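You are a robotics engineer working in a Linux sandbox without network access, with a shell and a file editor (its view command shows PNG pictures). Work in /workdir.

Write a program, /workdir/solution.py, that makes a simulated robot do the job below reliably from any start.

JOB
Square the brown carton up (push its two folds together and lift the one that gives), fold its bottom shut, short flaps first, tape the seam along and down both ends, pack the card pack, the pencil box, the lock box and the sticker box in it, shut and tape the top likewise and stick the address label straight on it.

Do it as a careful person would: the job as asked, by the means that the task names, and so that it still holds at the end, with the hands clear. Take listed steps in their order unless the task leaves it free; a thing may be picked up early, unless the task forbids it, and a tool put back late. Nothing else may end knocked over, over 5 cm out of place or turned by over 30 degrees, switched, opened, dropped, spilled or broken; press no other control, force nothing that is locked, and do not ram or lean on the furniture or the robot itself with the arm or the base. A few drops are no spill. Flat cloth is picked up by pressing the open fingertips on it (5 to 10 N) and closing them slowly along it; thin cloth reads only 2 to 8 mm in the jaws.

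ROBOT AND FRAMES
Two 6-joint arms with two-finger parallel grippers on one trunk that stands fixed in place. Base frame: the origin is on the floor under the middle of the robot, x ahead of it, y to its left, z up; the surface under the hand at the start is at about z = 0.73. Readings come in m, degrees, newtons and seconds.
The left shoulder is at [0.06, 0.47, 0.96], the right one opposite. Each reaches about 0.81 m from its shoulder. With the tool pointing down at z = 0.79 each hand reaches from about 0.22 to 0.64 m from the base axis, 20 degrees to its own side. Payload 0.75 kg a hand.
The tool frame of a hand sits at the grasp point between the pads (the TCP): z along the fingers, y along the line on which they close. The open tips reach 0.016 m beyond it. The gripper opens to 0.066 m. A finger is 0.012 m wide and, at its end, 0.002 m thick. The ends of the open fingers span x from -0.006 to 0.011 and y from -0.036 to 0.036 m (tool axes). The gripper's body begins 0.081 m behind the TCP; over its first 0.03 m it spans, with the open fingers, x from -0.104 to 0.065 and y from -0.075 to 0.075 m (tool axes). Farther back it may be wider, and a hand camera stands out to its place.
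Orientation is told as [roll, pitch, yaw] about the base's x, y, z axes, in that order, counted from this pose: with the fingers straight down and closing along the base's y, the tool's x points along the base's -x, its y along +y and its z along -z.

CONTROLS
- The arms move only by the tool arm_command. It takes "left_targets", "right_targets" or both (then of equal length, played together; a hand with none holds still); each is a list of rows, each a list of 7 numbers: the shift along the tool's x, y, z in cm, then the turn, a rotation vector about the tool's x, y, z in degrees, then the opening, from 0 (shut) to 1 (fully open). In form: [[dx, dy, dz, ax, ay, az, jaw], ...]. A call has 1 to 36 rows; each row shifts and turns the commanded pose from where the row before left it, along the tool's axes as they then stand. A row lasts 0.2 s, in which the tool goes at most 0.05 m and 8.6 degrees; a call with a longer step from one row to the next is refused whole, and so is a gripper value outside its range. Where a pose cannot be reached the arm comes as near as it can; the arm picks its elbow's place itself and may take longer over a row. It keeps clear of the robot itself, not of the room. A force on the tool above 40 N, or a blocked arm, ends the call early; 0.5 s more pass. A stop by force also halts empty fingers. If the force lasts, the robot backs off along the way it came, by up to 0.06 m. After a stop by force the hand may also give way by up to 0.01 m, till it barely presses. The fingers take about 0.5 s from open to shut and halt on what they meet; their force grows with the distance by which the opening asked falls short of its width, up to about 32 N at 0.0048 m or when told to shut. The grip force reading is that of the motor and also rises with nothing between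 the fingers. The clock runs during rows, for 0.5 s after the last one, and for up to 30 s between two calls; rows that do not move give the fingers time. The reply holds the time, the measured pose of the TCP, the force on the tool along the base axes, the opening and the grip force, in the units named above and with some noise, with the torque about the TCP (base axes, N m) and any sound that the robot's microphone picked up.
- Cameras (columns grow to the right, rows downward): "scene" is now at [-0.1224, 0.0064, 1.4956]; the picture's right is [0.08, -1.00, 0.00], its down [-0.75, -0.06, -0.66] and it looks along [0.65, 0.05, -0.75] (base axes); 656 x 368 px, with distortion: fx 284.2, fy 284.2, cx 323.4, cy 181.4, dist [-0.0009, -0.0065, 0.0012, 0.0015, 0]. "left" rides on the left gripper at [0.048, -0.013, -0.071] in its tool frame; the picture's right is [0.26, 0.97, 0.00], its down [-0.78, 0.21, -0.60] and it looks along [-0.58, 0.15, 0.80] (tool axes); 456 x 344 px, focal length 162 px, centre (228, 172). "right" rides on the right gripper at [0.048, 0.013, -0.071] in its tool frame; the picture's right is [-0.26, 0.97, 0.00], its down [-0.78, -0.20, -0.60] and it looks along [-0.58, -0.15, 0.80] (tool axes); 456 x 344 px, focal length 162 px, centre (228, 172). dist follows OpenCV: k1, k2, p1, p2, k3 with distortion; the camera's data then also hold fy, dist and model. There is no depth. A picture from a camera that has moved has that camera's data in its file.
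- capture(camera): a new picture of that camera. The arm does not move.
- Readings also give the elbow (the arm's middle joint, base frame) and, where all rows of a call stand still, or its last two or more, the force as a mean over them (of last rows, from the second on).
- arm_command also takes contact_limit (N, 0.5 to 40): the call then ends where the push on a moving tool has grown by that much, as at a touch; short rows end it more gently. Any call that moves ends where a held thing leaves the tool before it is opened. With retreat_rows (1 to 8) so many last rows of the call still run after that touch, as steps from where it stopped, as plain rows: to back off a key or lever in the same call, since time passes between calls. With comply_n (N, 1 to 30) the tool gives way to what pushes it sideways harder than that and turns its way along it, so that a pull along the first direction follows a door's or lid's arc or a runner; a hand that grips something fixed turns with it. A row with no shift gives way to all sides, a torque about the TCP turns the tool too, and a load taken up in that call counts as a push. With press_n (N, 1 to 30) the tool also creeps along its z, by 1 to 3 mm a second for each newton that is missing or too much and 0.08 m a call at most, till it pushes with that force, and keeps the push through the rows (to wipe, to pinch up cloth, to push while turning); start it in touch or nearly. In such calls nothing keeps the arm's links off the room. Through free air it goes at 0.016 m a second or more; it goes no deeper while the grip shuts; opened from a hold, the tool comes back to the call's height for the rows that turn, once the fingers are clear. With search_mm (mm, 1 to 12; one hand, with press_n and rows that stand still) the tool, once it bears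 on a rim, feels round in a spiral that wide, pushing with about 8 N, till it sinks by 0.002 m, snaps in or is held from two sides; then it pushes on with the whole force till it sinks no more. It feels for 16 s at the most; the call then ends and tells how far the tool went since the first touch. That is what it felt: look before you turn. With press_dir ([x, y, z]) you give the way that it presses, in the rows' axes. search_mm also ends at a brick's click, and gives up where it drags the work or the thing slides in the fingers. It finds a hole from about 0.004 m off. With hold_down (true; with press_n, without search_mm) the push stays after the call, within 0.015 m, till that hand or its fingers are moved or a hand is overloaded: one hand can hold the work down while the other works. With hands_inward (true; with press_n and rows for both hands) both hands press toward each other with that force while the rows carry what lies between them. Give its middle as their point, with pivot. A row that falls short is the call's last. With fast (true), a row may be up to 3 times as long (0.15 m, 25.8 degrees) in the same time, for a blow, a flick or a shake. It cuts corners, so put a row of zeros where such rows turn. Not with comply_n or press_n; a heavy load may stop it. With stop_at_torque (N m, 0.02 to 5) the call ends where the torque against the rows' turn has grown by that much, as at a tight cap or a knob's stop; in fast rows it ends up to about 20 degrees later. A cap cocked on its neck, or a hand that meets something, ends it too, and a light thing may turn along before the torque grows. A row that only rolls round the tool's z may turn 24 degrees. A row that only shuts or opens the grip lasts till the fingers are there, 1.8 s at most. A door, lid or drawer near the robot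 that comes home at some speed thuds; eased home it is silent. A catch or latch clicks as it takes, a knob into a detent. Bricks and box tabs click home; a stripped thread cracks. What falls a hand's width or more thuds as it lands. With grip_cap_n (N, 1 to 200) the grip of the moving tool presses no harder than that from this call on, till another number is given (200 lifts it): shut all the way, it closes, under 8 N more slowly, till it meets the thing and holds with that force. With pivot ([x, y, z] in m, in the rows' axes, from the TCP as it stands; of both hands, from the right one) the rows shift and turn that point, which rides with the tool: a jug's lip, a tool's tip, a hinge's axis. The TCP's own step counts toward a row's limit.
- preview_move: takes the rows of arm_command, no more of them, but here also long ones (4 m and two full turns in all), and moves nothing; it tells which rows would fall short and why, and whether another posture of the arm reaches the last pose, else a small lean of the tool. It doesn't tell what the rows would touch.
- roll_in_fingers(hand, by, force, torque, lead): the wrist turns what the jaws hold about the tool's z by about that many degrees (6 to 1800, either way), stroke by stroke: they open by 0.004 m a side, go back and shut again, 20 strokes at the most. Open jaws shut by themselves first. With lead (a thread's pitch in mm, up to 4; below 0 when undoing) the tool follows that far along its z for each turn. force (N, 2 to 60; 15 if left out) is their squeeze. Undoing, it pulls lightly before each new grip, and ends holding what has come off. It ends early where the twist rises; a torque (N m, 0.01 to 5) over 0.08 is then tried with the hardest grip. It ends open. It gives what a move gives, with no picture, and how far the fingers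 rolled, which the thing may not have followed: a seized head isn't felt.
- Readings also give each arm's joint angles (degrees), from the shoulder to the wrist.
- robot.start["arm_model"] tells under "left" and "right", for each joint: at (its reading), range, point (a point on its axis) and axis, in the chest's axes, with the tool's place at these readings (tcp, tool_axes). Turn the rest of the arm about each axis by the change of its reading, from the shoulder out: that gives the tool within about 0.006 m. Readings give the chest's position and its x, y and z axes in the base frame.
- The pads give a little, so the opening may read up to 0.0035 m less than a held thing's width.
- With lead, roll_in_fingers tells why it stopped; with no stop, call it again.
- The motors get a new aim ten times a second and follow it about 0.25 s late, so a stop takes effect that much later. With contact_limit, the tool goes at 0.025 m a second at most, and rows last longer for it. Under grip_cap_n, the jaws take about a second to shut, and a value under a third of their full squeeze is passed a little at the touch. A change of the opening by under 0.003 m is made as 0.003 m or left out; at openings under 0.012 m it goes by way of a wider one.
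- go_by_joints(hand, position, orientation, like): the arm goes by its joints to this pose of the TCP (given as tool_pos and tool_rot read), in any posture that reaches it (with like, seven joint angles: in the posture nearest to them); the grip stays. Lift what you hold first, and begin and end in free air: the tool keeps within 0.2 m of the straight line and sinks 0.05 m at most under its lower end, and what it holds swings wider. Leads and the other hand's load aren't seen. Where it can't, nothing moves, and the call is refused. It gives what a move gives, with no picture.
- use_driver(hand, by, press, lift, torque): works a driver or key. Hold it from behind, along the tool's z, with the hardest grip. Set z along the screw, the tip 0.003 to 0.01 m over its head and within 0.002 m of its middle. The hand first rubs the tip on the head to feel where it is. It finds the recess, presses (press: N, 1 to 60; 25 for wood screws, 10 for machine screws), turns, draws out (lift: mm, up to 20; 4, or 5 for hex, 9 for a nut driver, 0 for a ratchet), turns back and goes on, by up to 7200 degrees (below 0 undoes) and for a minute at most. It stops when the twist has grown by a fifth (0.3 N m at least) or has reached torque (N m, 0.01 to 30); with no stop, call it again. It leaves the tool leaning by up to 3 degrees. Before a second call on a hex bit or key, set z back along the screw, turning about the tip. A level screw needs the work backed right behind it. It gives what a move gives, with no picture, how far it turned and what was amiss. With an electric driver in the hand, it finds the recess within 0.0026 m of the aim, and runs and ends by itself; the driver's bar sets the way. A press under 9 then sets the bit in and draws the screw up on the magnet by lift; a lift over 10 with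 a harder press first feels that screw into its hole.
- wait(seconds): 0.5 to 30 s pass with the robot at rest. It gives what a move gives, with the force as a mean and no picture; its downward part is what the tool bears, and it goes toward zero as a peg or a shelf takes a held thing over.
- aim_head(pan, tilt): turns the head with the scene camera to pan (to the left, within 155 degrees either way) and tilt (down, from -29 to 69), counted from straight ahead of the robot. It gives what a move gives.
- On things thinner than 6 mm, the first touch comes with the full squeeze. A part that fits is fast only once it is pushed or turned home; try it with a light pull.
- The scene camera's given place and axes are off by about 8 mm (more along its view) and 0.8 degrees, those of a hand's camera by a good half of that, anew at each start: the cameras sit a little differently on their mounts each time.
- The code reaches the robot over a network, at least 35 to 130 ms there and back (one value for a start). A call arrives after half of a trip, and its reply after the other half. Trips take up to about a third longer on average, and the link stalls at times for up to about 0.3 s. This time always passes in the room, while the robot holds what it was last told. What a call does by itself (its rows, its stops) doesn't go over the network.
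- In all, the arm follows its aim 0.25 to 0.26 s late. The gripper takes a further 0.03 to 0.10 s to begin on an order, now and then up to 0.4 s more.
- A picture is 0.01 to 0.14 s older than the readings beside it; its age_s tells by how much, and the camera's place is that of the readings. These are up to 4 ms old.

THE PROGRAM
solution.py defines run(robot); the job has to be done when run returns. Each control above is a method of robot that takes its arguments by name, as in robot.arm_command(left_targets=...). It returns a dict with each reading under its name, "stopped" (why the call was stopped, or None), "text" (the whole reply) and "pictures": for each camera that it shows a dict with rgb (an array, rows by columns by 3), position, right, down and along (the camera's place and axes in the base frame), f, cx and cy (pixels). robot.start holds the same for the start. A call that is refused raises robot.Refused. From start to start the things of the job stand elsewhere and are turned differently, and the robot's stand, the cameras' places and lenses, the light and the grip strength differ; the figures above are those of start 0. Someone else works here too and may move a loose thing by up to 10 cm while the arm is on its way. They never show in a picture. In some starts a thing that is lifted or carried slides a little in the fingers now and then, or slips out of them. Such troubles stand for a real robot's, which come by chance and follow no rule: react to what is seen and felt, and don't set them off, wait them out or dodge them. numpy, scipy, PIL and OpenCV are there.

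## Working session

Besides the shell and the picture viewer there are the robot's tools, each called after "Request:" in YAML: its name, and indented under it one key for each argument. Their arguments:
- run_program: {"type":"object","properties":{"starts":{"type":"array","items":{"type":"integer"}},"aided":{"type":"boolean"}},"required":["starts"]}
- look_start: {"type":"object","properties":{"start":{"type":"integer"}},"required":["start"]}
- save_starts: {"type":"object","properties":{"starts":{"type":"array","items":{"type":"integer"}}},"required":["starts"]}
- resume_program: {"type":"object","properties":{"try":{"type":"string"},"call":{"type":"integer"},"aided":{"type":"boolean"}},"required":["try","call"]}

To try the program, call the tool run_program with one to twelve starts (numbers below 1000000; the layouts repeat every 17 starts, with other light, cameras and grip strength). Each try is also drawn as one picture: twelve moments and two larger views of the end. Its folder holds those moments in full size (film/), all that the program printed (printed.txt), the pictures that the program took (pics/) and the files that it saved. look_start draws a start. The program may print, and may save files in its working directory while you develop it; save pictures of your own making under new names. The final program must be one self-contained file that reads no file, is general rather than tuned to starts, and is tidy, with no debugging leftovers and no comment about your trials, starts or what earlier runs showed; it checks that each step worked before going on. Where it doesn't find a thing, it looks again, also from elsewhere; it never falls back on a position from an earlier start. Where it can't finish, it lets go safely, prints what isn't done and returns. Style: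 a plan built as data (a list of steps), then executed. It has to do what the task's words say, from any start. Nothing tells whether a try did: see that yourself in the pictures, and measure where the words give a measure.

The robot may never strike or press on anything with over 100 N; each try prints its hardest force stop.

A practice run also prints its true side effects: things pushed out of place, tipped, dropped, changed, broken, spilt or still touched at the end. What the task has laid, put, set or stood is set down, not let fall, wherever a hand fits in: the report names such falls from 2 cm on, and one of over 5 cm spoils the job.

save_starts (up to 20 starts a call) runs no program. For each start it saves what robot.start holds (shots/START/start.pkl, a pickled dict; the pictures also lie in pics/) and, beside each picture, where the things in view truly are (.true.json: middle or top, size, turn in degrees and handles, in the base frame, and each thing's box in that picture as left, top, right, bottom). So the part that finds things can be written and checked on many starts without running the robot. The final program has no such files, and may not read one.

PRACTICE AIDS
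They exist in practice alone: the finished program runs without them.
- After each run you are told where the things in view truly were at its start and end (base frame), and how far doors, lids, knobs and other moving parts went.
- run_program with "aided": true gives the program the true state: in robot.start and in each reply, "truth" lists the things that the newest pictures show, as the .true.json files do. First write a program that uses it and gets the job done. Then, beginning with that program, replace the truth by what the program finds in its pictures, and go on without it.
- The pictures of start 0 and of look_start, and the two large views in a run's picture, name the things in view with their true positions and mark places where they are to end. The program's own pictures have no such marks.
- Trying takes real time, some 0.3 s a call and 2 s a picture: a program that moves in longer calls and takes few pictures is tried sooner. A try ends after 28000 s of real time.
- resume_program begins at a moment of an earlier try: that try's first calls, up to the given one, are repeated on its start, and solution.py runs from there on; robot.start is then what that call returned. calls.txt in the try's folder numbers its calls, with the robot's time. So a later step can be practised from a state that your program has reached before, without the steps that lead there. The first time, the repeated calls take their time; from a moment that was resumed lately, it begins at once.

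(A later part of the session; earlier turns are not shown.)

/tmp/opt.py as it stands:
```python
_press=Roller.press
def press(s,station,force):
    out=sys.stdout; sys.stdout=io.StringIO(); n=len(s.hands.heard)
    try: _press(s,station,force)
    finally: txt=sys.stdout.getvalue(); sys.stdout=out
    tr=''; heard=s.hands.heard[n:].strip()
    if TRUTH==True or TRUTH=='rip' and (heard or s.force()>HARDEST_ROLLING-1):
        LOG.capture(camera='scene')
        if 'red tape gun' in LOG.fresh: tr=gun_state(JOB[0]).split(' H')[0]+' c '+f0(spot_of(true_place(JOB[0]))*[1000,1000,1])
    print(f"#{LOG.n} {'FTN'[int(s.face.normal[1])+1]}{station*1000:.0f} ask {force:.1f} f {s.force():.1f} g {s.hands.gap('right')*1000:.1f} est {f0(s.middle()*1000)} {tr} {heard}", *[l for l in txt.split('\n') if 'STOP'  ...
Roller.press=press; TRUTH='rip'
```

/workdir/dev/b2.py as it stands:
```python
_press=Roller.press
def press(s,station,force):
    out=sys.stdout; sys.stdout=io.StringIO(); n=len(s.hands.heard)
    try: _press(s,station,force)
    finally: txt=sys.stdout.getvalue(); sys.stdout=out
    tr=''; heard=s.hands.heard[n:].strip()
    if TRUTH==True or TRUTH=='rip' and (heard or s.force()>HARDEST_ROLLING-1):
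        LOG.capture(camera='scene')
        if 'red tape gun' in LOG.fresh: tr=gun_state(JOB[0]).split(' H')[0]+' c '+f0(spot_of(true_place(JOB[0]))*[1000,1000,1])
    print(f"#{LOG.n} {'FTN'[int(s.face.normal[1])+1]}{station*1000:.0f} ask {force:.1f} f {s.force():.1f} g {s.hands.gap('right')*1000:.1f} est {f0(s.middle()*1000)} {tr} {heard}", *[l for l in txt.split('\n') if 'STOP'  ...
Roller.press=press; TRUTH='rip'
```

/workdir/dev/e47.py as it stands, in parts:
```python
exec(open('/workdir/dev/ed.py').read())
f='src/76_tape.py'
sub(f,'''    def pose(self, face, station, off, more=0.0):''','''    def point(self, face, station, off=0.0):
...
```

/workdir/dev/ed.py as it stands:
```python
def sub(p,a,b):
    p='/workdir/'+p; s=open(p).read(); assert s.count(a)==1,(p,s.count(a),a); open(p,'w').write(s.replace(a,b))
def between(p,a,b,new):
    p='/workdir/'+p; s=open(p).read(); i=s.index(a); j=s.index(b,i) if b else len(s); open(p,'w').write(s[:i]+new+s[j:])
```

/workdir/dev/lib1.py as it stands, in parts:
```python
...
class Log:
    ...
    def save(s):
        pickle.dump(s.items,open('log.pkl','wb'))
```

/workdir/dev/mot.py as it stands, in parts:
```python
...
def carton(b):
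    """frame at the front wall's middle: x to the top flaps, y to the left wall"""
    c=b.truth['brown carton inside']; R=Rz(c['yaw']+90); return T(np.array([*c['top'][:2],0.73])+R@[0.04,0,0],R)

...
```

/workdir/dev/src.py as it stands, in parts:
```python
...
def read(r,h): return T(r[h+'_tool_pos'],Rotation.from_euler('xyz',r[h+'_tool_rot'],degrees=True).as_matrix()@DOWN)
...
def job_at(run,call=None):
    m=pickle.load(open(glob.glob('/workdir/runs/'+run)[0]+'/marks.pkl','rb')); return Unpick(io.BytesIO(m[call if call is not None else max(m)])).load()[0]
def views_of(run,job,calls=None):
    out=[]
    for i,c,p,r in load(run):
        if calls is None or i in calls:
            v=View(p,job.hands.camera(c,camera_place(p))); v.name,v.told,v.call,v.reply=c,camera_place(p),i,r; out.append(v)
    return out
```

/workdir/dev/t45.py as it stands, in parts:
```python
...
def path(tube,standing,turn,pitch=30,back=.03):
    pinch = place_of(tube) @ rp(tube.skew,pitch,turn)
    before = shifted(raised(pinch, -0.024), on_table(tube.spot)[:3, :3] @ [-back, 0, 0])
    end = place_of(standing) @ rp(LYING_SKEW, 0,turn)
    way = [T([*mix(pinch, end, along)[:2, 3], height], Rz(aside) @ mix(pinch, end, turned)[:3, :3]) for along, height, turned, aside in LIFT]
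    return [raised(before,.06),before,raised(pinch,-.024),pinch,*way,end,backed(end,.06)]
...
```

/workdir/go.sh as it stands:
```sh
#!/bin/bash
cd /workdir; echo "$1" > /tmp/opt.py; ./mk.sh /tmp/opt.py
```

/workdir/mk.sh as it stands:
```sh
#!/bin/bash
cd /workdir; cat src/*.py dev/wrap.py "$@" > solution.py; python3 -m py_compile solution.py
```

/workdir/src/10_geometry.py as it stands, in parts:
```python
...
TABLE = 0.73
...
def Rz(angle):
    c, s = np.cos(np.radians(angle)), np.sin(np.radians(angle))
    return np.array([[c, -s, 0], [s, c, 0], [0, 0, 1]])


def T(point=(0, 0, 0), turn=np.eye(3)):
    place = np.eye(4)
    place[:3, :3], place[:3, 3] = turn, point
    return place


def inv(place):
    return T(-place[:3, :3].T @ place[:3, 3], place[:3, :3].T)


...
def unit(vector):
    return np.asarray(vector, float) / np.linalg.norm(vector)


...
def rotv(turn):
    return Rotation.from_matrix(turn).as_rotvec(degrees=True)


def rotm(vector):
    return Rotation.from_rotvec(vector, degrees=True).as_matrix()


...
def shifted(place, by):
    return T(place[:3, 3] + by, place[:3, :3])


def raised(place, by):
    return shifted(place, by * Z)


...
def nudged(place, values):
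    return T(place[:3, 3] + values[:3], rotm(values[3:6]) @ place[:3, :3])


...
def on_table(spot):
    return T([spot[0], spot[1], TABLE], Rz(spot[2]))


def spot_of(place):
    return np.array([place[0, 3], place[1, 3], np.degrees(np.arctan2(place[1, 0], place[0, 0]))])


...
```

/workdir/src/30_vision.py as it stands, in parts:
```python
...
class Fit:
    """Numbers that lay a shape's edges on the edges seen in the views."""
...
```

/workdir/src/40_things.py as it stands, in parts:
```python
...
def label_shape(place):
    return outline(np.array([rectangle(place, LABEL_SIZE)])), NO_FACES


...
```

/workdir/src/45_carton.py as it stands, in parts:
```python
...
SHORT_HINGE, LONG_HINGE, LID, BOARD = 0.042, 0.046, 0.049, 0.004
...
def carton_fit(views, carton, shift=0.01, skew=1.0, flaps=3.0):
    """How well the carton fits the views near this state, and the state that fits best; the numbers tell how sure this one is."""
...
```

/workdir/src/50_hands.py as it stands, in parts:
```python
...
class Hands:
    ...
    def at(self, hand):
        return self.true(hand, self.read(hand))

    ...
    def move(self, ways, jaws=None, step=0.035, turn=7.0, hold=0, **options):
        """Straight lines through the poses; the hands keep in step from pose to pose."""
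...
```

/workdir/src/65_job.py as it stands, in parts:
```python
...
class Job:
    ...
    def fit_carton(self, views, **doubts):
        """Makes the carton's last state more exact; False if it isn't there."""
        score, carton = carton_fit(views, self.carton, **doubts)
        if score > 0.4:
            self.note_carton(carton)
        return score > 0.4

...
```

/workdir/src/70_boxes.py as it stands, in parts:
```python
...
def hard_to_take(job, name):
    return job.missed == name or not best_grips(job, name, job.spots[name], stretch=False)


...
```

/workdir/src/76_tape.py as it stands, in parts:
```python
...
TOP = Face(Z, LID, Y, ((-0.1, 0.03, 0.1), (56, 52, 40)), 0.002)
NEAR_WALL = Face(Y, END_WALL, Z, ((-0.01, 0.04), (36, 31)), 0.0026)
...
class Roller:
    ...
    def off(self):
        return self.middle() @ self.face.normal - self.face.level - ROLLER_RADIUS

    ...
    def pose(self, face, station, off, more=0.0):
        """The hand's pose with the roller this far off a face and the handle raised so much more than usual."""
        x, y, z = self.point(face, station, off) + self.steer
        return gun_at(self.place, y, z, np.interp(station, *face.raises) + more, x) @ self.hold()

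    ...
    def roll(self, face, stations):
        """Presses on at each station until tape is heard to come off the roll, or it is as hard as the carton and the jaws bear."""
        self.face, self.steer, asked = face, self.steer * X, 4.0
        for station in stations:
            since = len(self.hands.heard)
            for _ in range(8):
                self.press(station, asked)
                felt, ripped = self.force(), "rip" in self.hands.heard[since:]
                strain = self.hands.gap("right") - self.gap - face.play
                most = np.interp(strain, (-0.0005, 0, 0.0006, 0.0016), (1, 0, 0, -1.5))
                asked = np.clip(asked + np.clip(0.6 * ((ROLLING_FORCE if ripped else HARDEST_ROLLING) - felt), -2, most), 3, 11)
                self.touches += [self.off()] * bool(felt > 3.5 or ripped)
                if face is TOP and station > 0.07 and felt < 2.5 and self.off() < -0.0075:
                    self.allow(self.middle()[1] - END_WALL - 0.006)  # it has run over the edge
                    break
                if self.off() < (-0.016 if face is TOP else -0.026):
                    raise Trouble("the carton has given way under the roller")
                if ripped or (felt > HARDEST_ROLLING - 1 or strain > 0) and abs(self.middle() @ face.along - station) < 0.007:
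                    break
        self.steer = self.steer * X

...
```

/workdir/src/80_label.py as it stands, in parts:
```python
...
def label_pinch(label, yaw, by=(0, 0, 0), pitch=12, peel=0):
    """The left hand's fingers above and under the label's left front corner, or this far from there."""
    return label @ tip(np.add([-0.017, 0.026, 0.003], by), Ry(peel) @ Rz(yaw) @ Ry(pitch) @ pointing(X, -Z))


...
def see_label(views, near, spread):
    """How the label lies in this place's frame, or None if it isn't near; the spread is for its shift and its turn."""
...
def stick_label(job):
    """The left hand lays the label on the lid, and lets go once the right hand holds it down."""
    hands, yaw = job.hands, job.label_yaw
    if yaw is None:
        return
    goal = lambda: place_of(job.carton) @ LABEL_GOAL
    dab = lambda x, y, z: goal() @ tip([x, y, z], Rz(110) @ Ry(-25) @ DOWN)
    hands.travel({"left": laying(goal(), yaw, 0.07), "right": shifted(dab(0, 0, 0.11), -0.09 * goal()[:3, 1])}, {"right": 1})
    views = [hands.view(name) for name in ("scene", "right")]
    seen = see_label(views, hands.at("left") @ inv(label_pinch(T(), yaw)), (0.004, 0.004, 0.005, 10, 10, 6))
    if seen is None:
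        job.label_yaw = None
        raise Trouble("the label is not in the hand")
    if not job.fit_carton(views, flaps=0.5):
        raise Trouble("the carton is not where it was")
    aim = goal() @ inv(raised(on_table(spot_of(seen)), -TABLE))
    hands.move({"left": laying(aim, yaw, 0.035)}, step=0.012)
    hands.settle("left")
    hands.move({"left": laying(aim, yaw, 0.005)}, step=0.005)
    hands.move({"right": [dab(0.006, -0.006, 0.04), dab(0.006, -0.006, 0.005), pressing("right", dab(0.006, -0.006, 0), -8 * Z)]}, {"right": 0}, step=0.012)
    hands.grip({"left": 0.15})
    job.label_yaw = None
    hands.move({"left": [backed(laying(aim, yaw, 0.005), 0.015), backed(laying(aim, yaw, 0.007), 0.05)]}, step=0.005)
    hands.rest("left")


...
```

View /workdir/v/a.png

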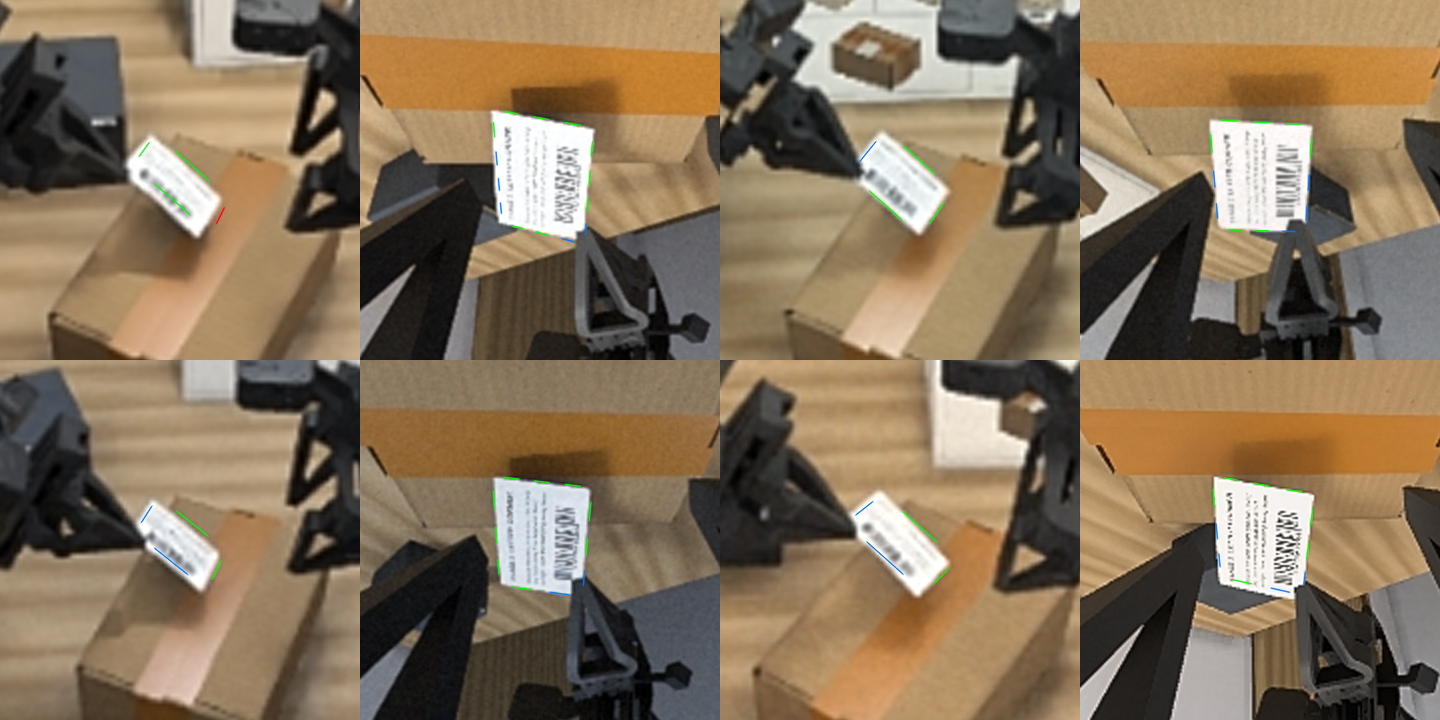

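```bash
cd /workdir && grep -n "^class Fit" -A48 src/30_vision.py; cat src/45_carton.py | sed -n '25,55p'
```

```text
178:class Fit:
179-    """Numbers that lay a shape's edges on the edges seen in the views."""
180-
181-    def __init__(self, views, shape, guess, spread, places=None, start=None, rounds=3):
182-        self.views, self.shape = views, shape
183-        self.places = places or (lambda values: [view.place for view in views])
184-        self.guess, self.spread = np.array(guess, float), np.array(spread, float)
185-        self.values, self.score, self.seen, self.doubt = self.guess if start is None else start, 0.0, 0, self.spread
186-        for narrow in (1.0, 0.35) if start is None else ():
187-            self.search(narrow)
188-        for _ in range(rounds):
189-            self.refine()
190-
191-    def cut(self):
192-        shape = self.shape(self.values)
193-        return [(k, pieces) for k, place in enumerate(self.places(self.values))
194-                for pieces in [Pieces(self.views[k], shape, place)] if len(pieces.edge)]
195-
196-    def slopes(self, parts):
197-        def shifts(values):
198-            edges, places = self.shape(values)[0], self.places(values)
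199-            return np.concatenate([pieces.shift(edges, places[k]) for k, pieces in parts])
200-
201-        here = shifts(self.values)
202-        return here, np.array([(shifts(self.values + step) - here) * 20 for step in np.diag(self.spread / 20)]).T
203-
204-    def search(self, narrow):
205-        parts = self.cut()
206-        if not parts:
207-            return
208-        for _, pieces in parts:
209-            pieces.look(1)
210-        here, slopes = self.slopes(parts)
211-        reach = int(np.clip(2.5 * narrow * np.percentile(np.linalg.norm(slopes, axis=1), 85), 5, 70))
212-        for _, pieces in parts:
213-            pieces.look(reach)
214-        strength = np.concatenate([np.where(pieces.hidden, 0.4, pieces.strength) for _, pieces in parts])
215-        random = np.random.default_rng(0)
216-        rows, start = np.arange(len(here)), (self.values - self.guess) / self.spread
217-        best, width = np.zeros((1, len(start))), narrow
218-        for blur in np.geomspace(max(reach / 10, 1), 0.7, 6):
219-            soft = gaussian_filter1d(maximum_filter1d(strength, 1 + 2 * int(blur / 1.5), axis=1), blur, axis=1)
220-            soft[:, [0, -1]] = 0.25
221-            tries = best[random.integers(len(best), size=3000)]
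222-            tries = np.vstack([best, tries + random.normal(size=tries.shape) * width * (random.random(tries.shape) < 0.7)])
223-            at = np.clip(np.rint(tries @ slopes.T + here + reach), 0, 2 * reach).astype(int)
224-            merit = soft[rows, at].sum(1) - 0.25 * ((tries + start) ** 2).sum(1)
225-            best, width = tries[np.argsort(-merit)[:40]], width * 0.55
226-        self.values = self.values + best[0] * self.spread
        start, end, hinge = corners[k], corners[(k + 1) % 4], (LONG_HINGE, SHORT_HINGE)[k % 2] * Z
        run = unit(end - start)
        panels.append([start - hinge, end - hinge, end + hinge, start + hinge])
        swings = [(hinge, np.cos(angle) * Z + np.sin(angle) * np.cross(Z, run))] if not (k % 2 and covered_up) else []
        for level, way in swings + ([(-hinge, -Z)] if carton.height == ON_FLAPS else []):
            a, b = start + level + BOARD * run * (k % 2), end + level - BOARD * run * (k % 2)
            panels.append([a, b, b + FLAP * way, a + FLAP * way])
    return app(place_of(carton), panels)


def carton_shape(carton, like=None):
    panels = panels_of(carton, like)
    return outline(panels), panels


def carton_fit(views, carton, shift=0.01, skew=1.0, flaps=3.0):
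    """How well the carton fits the views near this state, and the state that fits best; the numbers tell how sure this one is."""
    state = lambda values: carton._replace(spot=values[:3], skew=values[3], flaps=tuple(values[4:]))
    fit = Fit(views, lambda values: carton_shape(state(values), carton), [*carton.spot, carton.skew, *carton.flaps],
              [shift, shift, shift * 400, skew, *np.broadcast_to(flaps, 4)])
    smooth = views[0].share(views[0].smooth, panels_of(state(fit.values)))
    return fit.score * (fit.seen >= 20) * min(1, smooth / 0.22), state(fit.values)


def carton_box(carton):
    place = on_table(carton.spot)
    points = app(inv(place), panels_of(carton).reshape(-1, 3))
    low, high = points.min(0), points.max(0)
    return place @ T((low + high) / 2 * [1, 1, 0]), (*(high - low + BOARD)[:2], high[2] + BOARD)
```

```bash
cd /workdir && cat > dev/t56.py <<'E'
import sys,re; sys.path.insert(0,'/workdir/dev')
from src import *
rows=[]
def flat_yaw(P):
    n=P[:3,2]; ax=np.cross(n,Z); R=rotm(unit(ax)*np.degrees(np.arccos(n[2])))@P[:3,:3]; return np.degrees(np.arctan2(R[1,0],R[0,0]))
for d in sorted(sum((glob.glob('/workdir/runs/'+g) for g in sys.argv[1:]),[])):
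    run=os.path.basename(d); txt=open(d+'/log.txt').read()
    m=re.findall(r'== (?:CALL )?(\d+) \[\d+\] stick',txt)
    if not m or 'job is done' not in txt: continue
    try: c=int(m[-1]); job=job_at(run,c)
    except Exception as e: continue
    V=[v for v in views_of(run,job,range(c,c+6))]
    k=[i for i,v in enumerate(V) if v.name=='right'][0]; V=V[k-1:k+1]; r=V[1].reply; job.hands.reading=r
    near=job.hands.at('left')@inv(label_pinch(T(),job.label_yaw))
    seen=see_label(V,near,(0.004,0.004,0.005,10,10,6))
    L=re.findall(r"LABEL \{'centre': \[(.*?)\], 'yaw': (\S+), 'tilt': (\d+)\}\s+.* at (\S+) yaw (-?\d+)",txt); e=(float(L[-1][1])-float(L[-1][4])+90)%180-90
    g0=job.carton.spot[2]; job.fit_carton(V,flaps=.5); g1=job.carton.spot[2]
    raw=e+spot_of(seen)[2]-(g1-g0)
    out=[raw,spot_of(seen)[2]-(g1-g0),flat_yaw(near@seen)-(g1-90)]
    s2=see_label(V[1:],near,(0.008,0.008,0.008,12,12,6))
    cr=carton_fit(V[1:],job.carton,0.006,1,0.5)[1].spot[2]
    out+=[flat_yaw(near@s2)-(g1-90),flat_yaw(near@s2)-(cr-90)]
    f=Fit(V,lambda x:label_shape(nudged(near@seen,x[:6])),np.zeros(9),[.004,.004,.004,10,10,6,.008,.008,.008],lambda x:[shifted(V[0].place,x[6:]),V[1].place])
    out+=[flat_yaw(nudged(near@seen,f.values[:6]))-(g1-90),flat_yaw(near)-(g1-90),job.label_yaw]
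    rows.append(out); print(run,np.round(out,1),rotv(s2[:3,:3]).round(),flush=True)
R=np.array(rows); np.save('/tmp/lab.npy',R); print('raw',R[:,0].mean(),R[:,0].std())
for k in range(1,R.shape[1]): print(k,(R[:,0]-R[:,k]).mean().round(2),(R[:,0]-R[:,k]).std().round(2),np.corrcoef(R[:,0],R[:,k])[0,1].round(2),np.polyfit(R[:,k],R[:,0],1).round(2))
E
timeout 570 python3 dev/t56.py '144_*' '128_*' '135_*' '121_*' 2>&1 | tail -45
```

```text
121_start52 [ -1.7   0.3  -1.    1.1   1.1  -0.4  -0.4 -65. ] [12.  8.  1.]
121_start53 [  2.5   2.5   2.5   2.3   2.3   3.3   0.3 -55. ] [-3.  6.  1.]
121_start57 [ -0.3  -0.3  -0.6   0.8   0.8   0.1  -1.4 -80. ] [6. 4. 2.]
121_start59 [ -1.6  -0.6  -2.5  -0.5  -0.5  -2.   -0.9 -50. ] [13. 11.  0.]
121_start62 [ -3.5  -1.5  -1.6  -1.6  -1.7  -1.6   0.2 -50. ] [ 6.  4. -2.]
128_start61 [  0.8  -0.2  -1.2   0.1   0.2  -0.5  -1.1 -65. ] [8. 7. 1.]
128_start64 [  0.2   0.2   0.4  -0.8  -0.9   0.2  -0.1 -85. ] [15.  2. -1.]
128_start66 [  0.3  -0.7  -2.5  -1.4  -1.3  -4.1  -1.4 -60. ] [12.  7.  0.]
128_start67 [ -1.7  -1.7  -1.8  -0.1  -0.1  -1.9  -1.  -50. ] [5. 8. 0.]
128_start68 [  1.5  -0.5  -0.9   1.6   1.7  -0.7  -0.2 -80. ] [16.  5.  1.]
128_start70 [ -3.4  -0.4  -2.4   1.6   1.6  -2.4  -0.6 -50. ] [-1. 11.  1.]
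128_start71 [ -0.3  -3.3  -3.7  -4.3  -4.3  -3.3  -1.3 -70. ] [ 6.  1. -3.]
128_start73 [  0.4   0.4  -0.2   1.6   1.7  -0.7  -0.3 -50. ] [11. 11.  2.]
128_start74 [  2.1   1.1   0.8   1.5   1.5   1.   -1.9 -80. ] [ 3. -1.  4.]
128_start75 [  1.2   3.2   2.1   4.2   4.2   2.3   0.6 -55. ] [11. 12.  3.]
135_start85 [  1.1   1.1   0.4   2.2   1.1   0.5  -0.4 -80. ] [14.  7.  2.]
135_start86 [  1.8   1.8   0.5   3.    3.    1.6  -0.8 -65. ] [13. 10.  3.]
135_start90 [  2.2   4.2   4.2   2.3   2.4   5.    0.7 -55. ] [7. 9. 1.]
144_start100 [ -2.2   4.8   4.1   3.2   3.3   8.2  -0.6 -60. ] [12. 15.  3.]
144_start102 [  2.6  -0.4  -0.8   1.2   1.3  -0.1  -1.8 -80. ] [13.  7.  2.]
144_start103 [ -1.7   1.3   0.6   0.6   0.6   1.3  -1.5 -65. ] [13.  9.  2.]
144_start104 [ -2.2   0.8   0.9  -0.7  -0.7   3.3  -0.7 -55. ] [ 7.  7. -0.]
144_start105 [  1.6  -0.4  -0.5   3.8   3.8   0.1  -0.1 -75. ] [-0.  9.  3.]
144_start106 [ -1.7   0.3  -0.9   2.1   2.1  -0.9  -0.2 -50. ] [ 5. 11.  1.]
144_start107 [ -0.1   0.9  -0.6  -0.5  -0.5  -1.1  -0.5 -55. ] [14.  9.  0.]
144_start108 [  1.2   3.2   2.6   2.6   2.6   2.3  -0.9 -80. ] [14.  4.  3.]
144_start97 [ -2.7  -1.7  -1.6  -0.8  -0.8  -1.   -1.1 -50. ] [ 4.  7. -0.]
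144_start98 [  1.4   1.4   1.1   1.9   1.9   2.4   0.4 -80. ] [14.  4.  1.]
144_start99 [  2.7   1.7   0.7   0.2   0.2   0.7  -0.9 -50. ] [10.  9.  1.]
raw 0.02558499519204336 1.8583680487750878
1 -0.59 2.06 0.36 [ 0.38 -0.2 ]
2 0.09 2.05 0.4 [0.39 0.05]
3 -0.91 2.04 0.38 [ 0.39 -0.34]
4 -0.88 2.03 0.38 [ 0.4  -0.33]
5 -0.37 2.73 0.24 [ 0.18 -0.05]
6 0.65 1.93 0.07 [0.19 0.14]
7 63.65 13.29 -0.47 [-0.07 -4.5 ]
```

```bash
cd /workdir && cat > /tmp/e.py <<'E'
exec(open('/workdir/dev/ed.py').read())
sub('src/80_label.py','''    aim = goal() @ inv(raised(on_table(spot_of(seen)), -TABLE))
''','''    turn = np.interp(spot_of(seen)[2], (-30, -5, 5, 30), (-30, -2, 2, 30))  # a turn of a few degrees is mostly the cameras' own error
    aim = goal() @ inv(T(seen[:3, 3] * [1, 1, 0], Rz(turn)))
''')
sub('src/76_tape.py','''                if self.off() < (-0.016 if face is TOP else -0.026):''','''                if face is NEAR_WALL and felt < -1.5:  # it hangs on the lid's edge
                    self.steer, asked = self.steer * X, 4.0
                    self.hands.move({"right": [self.pose(face, LID, 0.022), self.pose(face, station, 0.014)]}, step=0.01, turn=4)
                if self.off() < (-0.016 if face is TOP else -0.026):''')
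E
python3 /tmp/e.py; sed -n '70,88p' src/60_holds.py; sed -n '66,92p' src/40_things.py; sed -n '140,180p;198,225p' src/40_things.py
```

```text
def spreading(place, hand, angle):
    """Shut fingers inside a long flap, pushing it outward to this angle; the left hand has the right flap."""
    side = place @ T(turn=Rz(90 + 90 * END[hand]))
    return side @ tip([HALF_WIDE, 0, LONG_HINGE] + Ry(-angle) @ [-0.004, 0, 0.058], Rx(12 - 12 * END[hand]) @ Ry(12) @ DOWN)


def gun_grip(roll):
    """The right hand on the gun's handle, so aslant that the handle's tail soon rests against the hand."""
    return T([-0.05, -0.017, -0.002], Rx(roll) @ Ry(-36) @ DOWN @ Rz(180))


def gun_at(place, y, z, raise_by, x=0.0):
    """The gun's place with its roller's middle there and its handle raised toward the near end."""
    turn = np.array([-Y, Z, -X]).T @ Rz(-raise_by)
    return place @ T(np.array([x, y, z]) - turn @ ROLLER, turn)


    lines = [[[x, y0, z0], [x, y1, z1]] for x in (-0.121, -0.044, 0.044, 0.121)
             for y0, z0, y1, z1 in ((0.104, 0.008, -0.044, 0.012), (-0.046, 0.012, -0.254, 0.012))]
    lines += [[[x0, y, z], [x1, y, z]] for y, z in ((0.105, 0.006), (-0.045, 0.012), (-0.255, 0.010))
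              for x0, x1 in ((-0.121, -0.046), (-0.044, 0.044), (0.046, 0.121))]
    return plain(app(place, lines)), NO_FACES


def roll_shape(place, corners=15):
    """The upper side of the gun's roll; the gun's x leads from the handle to the roller, its z along the roll's axis."""
    turns = np.linspace(0, 2 * np.pi, corners, endpoint=False)
    circle = np.stack([np.cos(turns), np.sin(turns), 0 * turns], 1) / np.sinc(1 / corners)
    return outline(app(place, [ROLL + circle * radius + 0.024 * Z for radius in (ROLL_RADIUS, HUB_RADIUS)])), NO_FACES


def gun_shape(place):
    return joined([roll_shape(place), box_shape(place @ HANDLE[0], HANDLE[1])])


def shape_of(name, spot):
    """A thing as it lies on the table."""
    place = on_table(spot)
    if name in ITEMS:
        return box_shape(place, ITEMS[name].size)
    return {"flat": flat_shape, "feeder": feeder_shape, "gun": lambda at: gun_shape(raised(at, GUN_HEIGHT))}[name](place)


# ---------------------------------------------------------------- finding the things anywhere on the table

    def merit_on(points):
        merit = 0
        for view, strange in zip(views, strangers):
            tones, free, strange = (view.plan(image, TABLE + 0.01, points) for image in (view.tones, view.free, strange))
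            for axis, chosen in enumerate((lengthwise, ~lengthwise)):
                smooth = gaussian_filter1d(tones, 3, axis=1 - axis)
                step = (gaussian_filter1d(smooth, 0.9, axis=axis, order=1) ** 2).sum(2)
                energy = np.sqrt(step + (1.5 * gaussian_filter1d(smooth[..., 0], 0.9, axis=axis, order=2).clip(0)) ** 2)
                edges = cv2.erode(free, np.ones((7, 7))) * energy / (energy + 0.014)
                edges = maximum_filter1d(edges - gaussian_filter1d(edges, 5, axis=axis), 3, axis=axis)
                merit += cv2.filter2D(edges, -1, pattern(lines[chosen]), borderType=0)
            merit -= cv2.filter2D(strange, -1, pattern(boxes=[((-0.12, -0.25), (0.12, 0.1), 0.1)]), borderType=0)
        return merit

    return matched(merit_on, 75)[:8]


def gun_guesses(views):
    red = pattern(boxes=[((-0.17, -0.05), (-0.02, 0.02), -0.5), ((-0.153, -0.03), (-0.028, -0.004), 2.0), ((0.0, -0.026), (0.066, 0.04), 1.0)])
    maps = [view.painted(RED) for view in views]
    return matched(lambda points: cv2.filter2D(sum(view.plan(image, TABLE + 0.046, points) for view, image in zip(views, maps)), -1, red), 180)[:2]


def silhouette(views, masks, point, size, turns):
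    """The spot near the point at which a box covers most of the masks, and how well it is filled."""
    grid, best = square_grid(0.15, 0.002) + [*point, TABLE], (0, None, -np.inf)
    maps = [view.plan(mask, TABLE, grid) for view, mask in zip(views, masks)]
    for turn in turns:
        merit, area = 0, 0
        for view, seen in zip(views, maps):
            shadow = view.on_level(view.pixels(box_points(on_table([*point, turn]), size, 1)), TABLE)
            hull = cv2.convexHull(((shadow[:, 1::-1] - point[::-1]) / 0.002 + 75).clip(0, 150).round().astype(np.int32))
            stencil = cv2.fillConvexPoly(np.zeros((151, 151), np.float32), hull, 1.0)
            merit += cv2.filter2D(seen, -1, stencil, borderType=0)[55:96, 55:96]
            area += (stencil * (seen != 0)).sum()
        cell = np.unravel_index(merit.argmax(), merit.shape)
        best = max(best, (merit[cell] / max(area, 0.3 * stencil.sum()), [*grid[55:96, 55:96][cell][:2], turn], merit[cell]), key=lambda found: found[-1])
    return np.array(best[1]), best[0]


    spot, filled = silhouette(views, masks, GRID[summits(merit, 1)[0]][:2], size, range(0, 180, 5))
    return spot if filled > 0.4 else None


def spot_fit(views, name, guess, spread=(0.008, 0.008, 4)):
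    return Fit(views, lambda spot: shape_of(name, spot), guess, spread)


def find(views, name, last=None):
    """The spot of a thing wherever these views show it, or None; where it last was is looked at too."""
    if name == "feeder":
        return find_feeder(views)
    if name in ITEMS:
        for some in [views] + [[view] for view in views if len(views) > 1]:
            spot = find_item(some, name)
            if spot is not None:
                return spot if len(views) == 1 else spot_fit(some, name, spot, (0.004, 0.004, 4)).values
        return None
    guesses = {"flat": flat_guesses, "gun": gun_guesses}[name](views) + ([] if last is None else [last])
    grainless = lambda spot: views[0].share(views[0].smooth, [rectangle(raised(on_table(spot) @ FLAT_MIDDLE, 0.01), FLAT_SIZE)])
    merit = lambda fit: fit.score ** 2 * np.sqrt(fit.seen) * (0.1 + grainless(fit.values) if name == "flat" else 1)
    best = max((spot_fit(views, name, guess) for guess in guesses), key=merit)
    return best.values if best.score > 0.5 and best.seen > 12 else None


def largest_patch(mask):
    """The outline of the largest patch of a map, as points on the table."""
    contours = cv2.findContours(mask.astype(np.uint8), cv2.RETR_EXTERNAL, cv2.CHAIN_APPROX_NONE)[0]
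```

```bash
cd /workdir && ./go.sh "$(cat dev/b2.py)" && python3 dev/t28.py 2>&1 | tail -2 | cut -c1-200; python3 -m pyflakes --version 2>/dev/null
```

```text
[ 0.481 -0.617 -6.346]
-80
```

Request:
run_program:
  starts: [101,109,110,111,112,113,114,115,116,117,119,120]
  aided: true

```text
start 101: the program ran to its end; ended at 859 s after 541 calls; force stops 0; side effects: none; picture: runs/145_start101/film.png
truly, at the start (base frame, m): card pack middle [0.267, 0.075, 0.742], turned -86.0 degrees; brown carton inside top [0.376, -0.096, 0.808], turned -102.0 degrees; pencil box middle [0.305, 0.257, 0.739], turned 88.0 degrees; lock box middle [0.425, 0.158, 0.746], turned 114.0 degrees; sticker box middle [0.502, 0.262, 0.744], turned -9.0 degrees; address label middle [0.546, 0.105, 0.806], turned -104.0 degrees; brown carton left bottom flap middle [0.342, -0.059, 0.738], turned to 0.0 degrees (shut 90.0, open 0.0); brown carton front bottom flap middle [0.333, -0.087, 0.732], turned to 0.0 degrees (shut 90.0, open 0.0); brown carton left wall middle [0.421, -0.075, 0.738], turned to 2.0 degrees (shut 90.0, open 0.0); brown carton back bottom flap middle [0.303, -0.234, 0.741], turned to 0.0 degrees (shut 90.0, open 0.0); brown carton back wall middle [0.385, -0.251, 0.741], turned to 178.0 degrees (shut 90.0, open 0.0); brown carton left top flap middle [0.499, -0.091, 0.738], turned to 0.0 degrees (shut 90.0, open 0.0); brown carton front top flap middle [0.497, -0.121, 0.732], turned to 0.0 degrees (shut 90.0, open 0.0); label feeder middle [0.598, 0.093, 0.767], turned -104.0 degrees; brown carton back top flap middle [0.467, -0.268, 0.741], turned to 0.0 degrees (shut 90.0, open 0.0)
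truly, at the end (base frame, m): brown carton middle [0.405, -0.048, 0.777], turned -43.0 degrees; address label middle [0.374, -0.083, 0.825], turned -134.0 degrees; brown carton right top flap middle [0.405, -0.155, 0.819], turned to 90.0 degrees (shut 90.0, open 0.0); brown carton back top flap middle [0.332, -0.138, 0.823], turned to 90.1 degrees (shut 90.0, open 0.0); brown carton back wall middle [0.306, -0.166, 0.777], turned to 92.6 degrees (shut 90.0, open 0.0); brown carton right wall middle [0.434, -0.179, 0.777], turned to 87.4 degrees (shut 90.0, open 0.0); red tape gun middle [0.454, -0.522, 0.759], turned -10.0 degrees; brown carton front top flap middle [0.379, -0.076, 0.823], turned to 90.3 degrees (shut 90.0, open 0.0); brown carton left top flap middle [0.306, -0.059, 0.819], turned to 90.0 degrees (shut 90.0, open 0.0); brown carton left wall middle [0.277, -0.035, 0.777], turned to 87.4 degrees (shut 90.0, open 0.0); label feeder middle [0.598, 0.093, 0.767], turned -103.0 degrees
truly, parts that move: brown carton left bottom flap turns from 90 (shut) to 0 (open) degrees: 0 at the start, -3.1 to 111 on the way, 89.7 at the end; brown carton front bottom flap turns from 90 (shut) to 0 (open) degrees: 0 at the start, -12.9 to 90.3 on the way, 90 at the end; brown carton left wall turns from 90 (shut) to 0 (open) degrees: 2 at the start, 2 to 135 on the way, 87.4 at the end; brown carton back bottom flap turns from 90 (shut) to 0 (open) degrees: 0 at the start, -13.5 to 90.3 on the way, 90 at the end; brown carton back wall turns from 90 (shut) to 0 (open) degrees: 178 at the start, 45 to 178 on the way, 92.6 at the end; brown carton left top flap turns from 90 (shut) to 0 (open) degrees: 0 at the start, -1.7 to 111.8 on the way, 90 at the end; brown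 carton front top flap turns from 90 (shut) to 0 (open) degrees: 0 at the start, -59.5 to 90.3 on the way, 90.3 at the end; brown carton back top flap turns from 90 (shut) to 0 (open) degrees: 0 at the start, -56.5 to 90.2 on the way, 90.1 at the end

start 109: the program ran to its end; ended at 1000 s after 627 calls; force stops 0; side effects: none; picture: runs/145_start109/film.png
truly, at the start (base frame, m): card pack middle [0.388, -0.025, 0.742], turned -67.0 degrees; brown carton inside top [0.397, -0.225, 0.808], turned -90.0 degrees; pencil box middle [0.51, -0.033, 0.739], turned 86.0 degrees; lock box middle [0.345, 0.16, 0.746], turned -77.0 degrees; sticker box middle [0.44, 0.176, 0.744], turned -127.0 degrees; address label middle [0.58, 0.01, 0.806], turned -90.0 degrees; brown carton left bottom flap middle [0.357, -0.195, 0.738], turned to 0.0 degrees (shut 90.0, open 0.0); brown carton front bottom flap middle [0.353, -0.225, 0.732], turned to 0.0 degrees (shut 90.0, open 0.0); brown carton left wall middle [0.437, -0.195, 0.738], turned to 2.0 degrees (shut 90.0, open 0.0); brown carton back bottom flap middle [0.353, -0.375, 0.741], turned to 0.0 degrees (shut 90.0, open 0.0); brown carton back wall middle [0.437, -0.375, 0.741], turned to 178.0 degrees (shut 90.0, open 0.0); brown carton left top flap middle [0.517, -0.195, 0.738], turned to 0.0 degrees (shut 90.0, open 0.0); brown carton front top flap middle [0.521, -0.225, 0.732], turned to 0.0 degrees (shut 90.0, open 0.0); brown carton back top flap middle [0.521, -0.375, 0.741], turned to 0.0 degrees (shut 90.0, open 0.0)
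truly, at the end (base frame, m): brown carton middle [0.399, -0.043, 0.777], turned -34.0 degrees; address label middle [0.373, -0.081, 0.825], turned -127.0 degrees; brown carton back top flap middle [0.339, -0.142, 0.823], turned to 90.2 degrees (shut 90.0, open 0.0); brown carton right top flap middle [0.414, -0.148, 0.819], turned to 90.0 degrees (shut 90.0, open 0.0); brown carton back wall middle [0.318, -0.173, 0.777], turned to 92.6 degrees (shut 90.0, open 0.0); brown carton right wall middle [0.446, -0.168, 0.777], turned to 87.4 degrees (shut 90.0, open 0.0); brown carton front top flap middle [0.377, -0.074, 0.823], turned to 90.3 degrees (shut 90.0, open 0.0); brown carton left top flap middle [0.302, -0.068, 0.819], turned to 90.0 degrees (shut 90.0, open 0.0); red tape gun middle [0.461, -0.625, 0.759], turned 11.0 degrees; brown carton left wall middle [0.27, -0.048, 0.777], turned to 87.4 degrees (shut 90.0, open 0.0)
truly, parts that move: brown carton left bottom flap turns from 90 (shut) to 0 (open) degrees: 0 at the start, -2.9 to 111.4 on the way, 89.7 at the end; brown carton front bottom flap turns from 90 (shut) to 0 (open) degrees: 0 at the start, -13 to 90.3 on the way, 90 at the end; brown carton left wall turns from 90 (shut) to 0 (open) degrees: 2 at the start, 2 to 135 on the way, 87.4 at the end; brown carton back bottom flap turns from 90 (shut) to 0 (open) degrees: 0 at the start, -13.3 to 90.3 on the way, 90 at the end; brown carton back wall turns from 90 (shut) to 0 (open) degrees: 178 at the start, 45 to 178 on the way, 92.6 at the end; brown carton left top flap turns from 90 (shut) to 0 (open) degrees: 0 at the start, -1.6 to 111.2 on the way, 90 at the end; brown carton front top flap turns from 90 (shut) to 0 (open) degrees: 0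 at the start, -60.2 to 90.3 on the way, 90.3 at the end; brown carton back top flap turns from 90 (shut) to 0 (open) degrees: 0 at the start, -57.2 to 90.3 on the way, 90.2 at the end

start 110: the program ran to its end; ended at 855 s after 528 calls; force stops 0; side effects: none; picture: runs/145_start110/film.png
truly, at the start (base frame, m): card pack middle [0.426, 0.295, 0.742], turned -21.0 degrees; brown carton inside top [0.447, -0.125, 0.808], turned -90.0 degrees; pencil box middle [0.541, 0.098, 0.739], turned 105.0 degrees; lock box middle [0.379, 0.031, 0.746], turned -77.0 degrees; sticker box middle [0.402, 0.201, 0.744], turned -108.0 degrees; address label middle [0.63, 0.11, 0.806], turned -90.0 degrees; brown carton front bottom flap middle [0.403, -0.125, 0.732], turned to 0.0 degrees (shut 90.0, open 0.0); brown carton left bottom flap middle [0.407, -0.095, 0.738], turned to 0.0 degrees (shut 90.0, open 0.0); brown carton back bottom flap middle [0.403, -0.275, 0.741], turned to 0.0 degrees (shut 90.0, open 0.0); brown carton left wall middle [0.487, -0.095, 0.738], turned to 2.0 degrees (shut 90.0, open 0.0); brown carton back wall middle [0.487, -0.275, 0.741], turned to 178.0 degrees (shut 90.0, open 0.0); brown carton left top flap middle [0.567, -0.095, 0.738], turned to 0.0 degrees (shut 90.0, open 0.0); brown carton front top flap middle [0.571, -0.125, 0.732], turned to 0.0 degrees (shut 90.0, open 0.0); brown carton back top flap middle [0.571, -0.275, 0.741], turned to 0.0 degrees (shut 90.0, open 0.0); red tape gun middle [0.506, -0.526, 0.759], turned 10.0 degrees
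truly, at the end (base frame, m): brown carton middle [0.437, -0.029, 0.777], turned -38.0 degrees; address label middle [0.411, -0.067, 0.826], turned -130.0 degrees; brown carton back top flap middle [0.37, -0.124, 0.823], turned to 90.2 degrees (shut 90.0, open 0.0); brown carton back wall middle [0.347, -0.154, 0.777], turned to 92.6 degrees (shut 90.0, open 0.0); brown carton right top flap middle [0.445, -0.135, 0.819], turned to 90.0 degrees (shut 90.0, open 0.0); brown carton right wall middle [0.476, -0.158, 0.777], turned to 87.4 degrees (shut 90.0, open 0.0); red tape gun middle [0.51, -0.527, 0.759], turned 11.0 degrees; brown carton front top flap middle [0.413, -0.059, 0.823], turned to 90.3 degrees (shut 90.0, open 0.0); brown carton left top flap middle [0.339, -0.048, 0.819], turned to 90.0 degrees (shut 90.0, open 0.0); brown carton left wall middle [0.308, -0.026, 0.777], turned to 87.4 degrees (shut 90.0, open 0.0)
truly, parts that move: brown carton front bottom flap turns from 90 (shut) to 0 (open) degrees: 0 at the start, -12.1 to 90.3 on the way, 90 at the end; brown carton left bottom flap turns from 90 (shut) to 0 (open) degrees: 0 at the start, -2.2 to 112.4 on the way, 89.7 at the end; brown carton back bottom flap turns from 90 (shut) to 0 (open) degrees: 0 at the start, -14.8 to 90.3 on the way, 90 at the end; brown carton left wall turns from 90 (shut) to 0 (open) degrees: 2 at the start, 2 to 135 on the way, 87.4 at the end; brown carton back wall turns from 90 (shut) to 0 (open) degrees: 178 at the start, 45 to 178 on the way, 92.6 at the end; brown carton left top flap turns from 90 (shut) to 0 (open) degrees: 0 at the start, -2.1 to 112.1 on the way, 90 at the end; brown carton front top flap turns from 90 (shut) to 0 (open) degrees: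 0 at the start, -61.5 to 90.3 on the way, 90.3 at the end; brown carton back top flap turns from 90 (shut) to 0 (open) degrees: 0 at the start, -56.9 to 90.3 on the way, 90.2 at the end

start 111: the program ran to its end; ended at 955 s after 597 calls; force stops 2, the hardest at 44 N; side effects: none; picture: runs/145_start111/film.png
truly, at the start (base frame, m): brown carton middle [0.41, -0.137, 0.732], turned -111.0 degrees; card pack middle [0.446, 0.098, 0.742], turned 72.0 degrees; brown carton inside top [0.373, -0.123, 0.808], turned -111.0 degrees; pencil box middle [0.336, 0.124, 0.739], turned 105.0 degrees; lock box middle [0.49, 0.228, 0.746], turned 178.0 degrees; sticker box middle [0.289, 0.297, 0.744], turned -57.0 degrees; address label middle [0.526, 0.091, 0.806], turned -101.0 degrees; brown carton left bottom flap middle [0.346, -0.081, 0.738], turned to 0.0 degrees (shut 90.0, open 0.0); brown carton front bottom flap middle [0.332, -0.107, 0.732], turned to 0.0 degrees (shut 90.0, open 0.0); brown carton left wall middle [0.421, -0.109, 0.738], turned to 2.0 degrees (shut 90.0, open 0.0); brown carton back bottom flap middle [0.279, -0.247, 0.741], turned to 0.0 degrees (shut 90.0, open 0.0); brown carton back wall middle [0.357, -0.277, 0.741], turned to 178.0 degrees (shut 90.0, open 0.0); brown carton left top flap middle [0.496, -0.137, 0.738], turned to 0.0 degrees (shut 90.0, open 0.0); brown carton front top flap middle [0.489, -0.167, 0.732], turned to 0.0 degrees (shut 90.0, open 0.0); brown carton back top flap middle [0.436, -0.307, 0.741], turned to 0.0 degrees (shut 90.0, open 0.0); label feeder middle [0.578, 0.081, 0.767], turned -101.0 degrees
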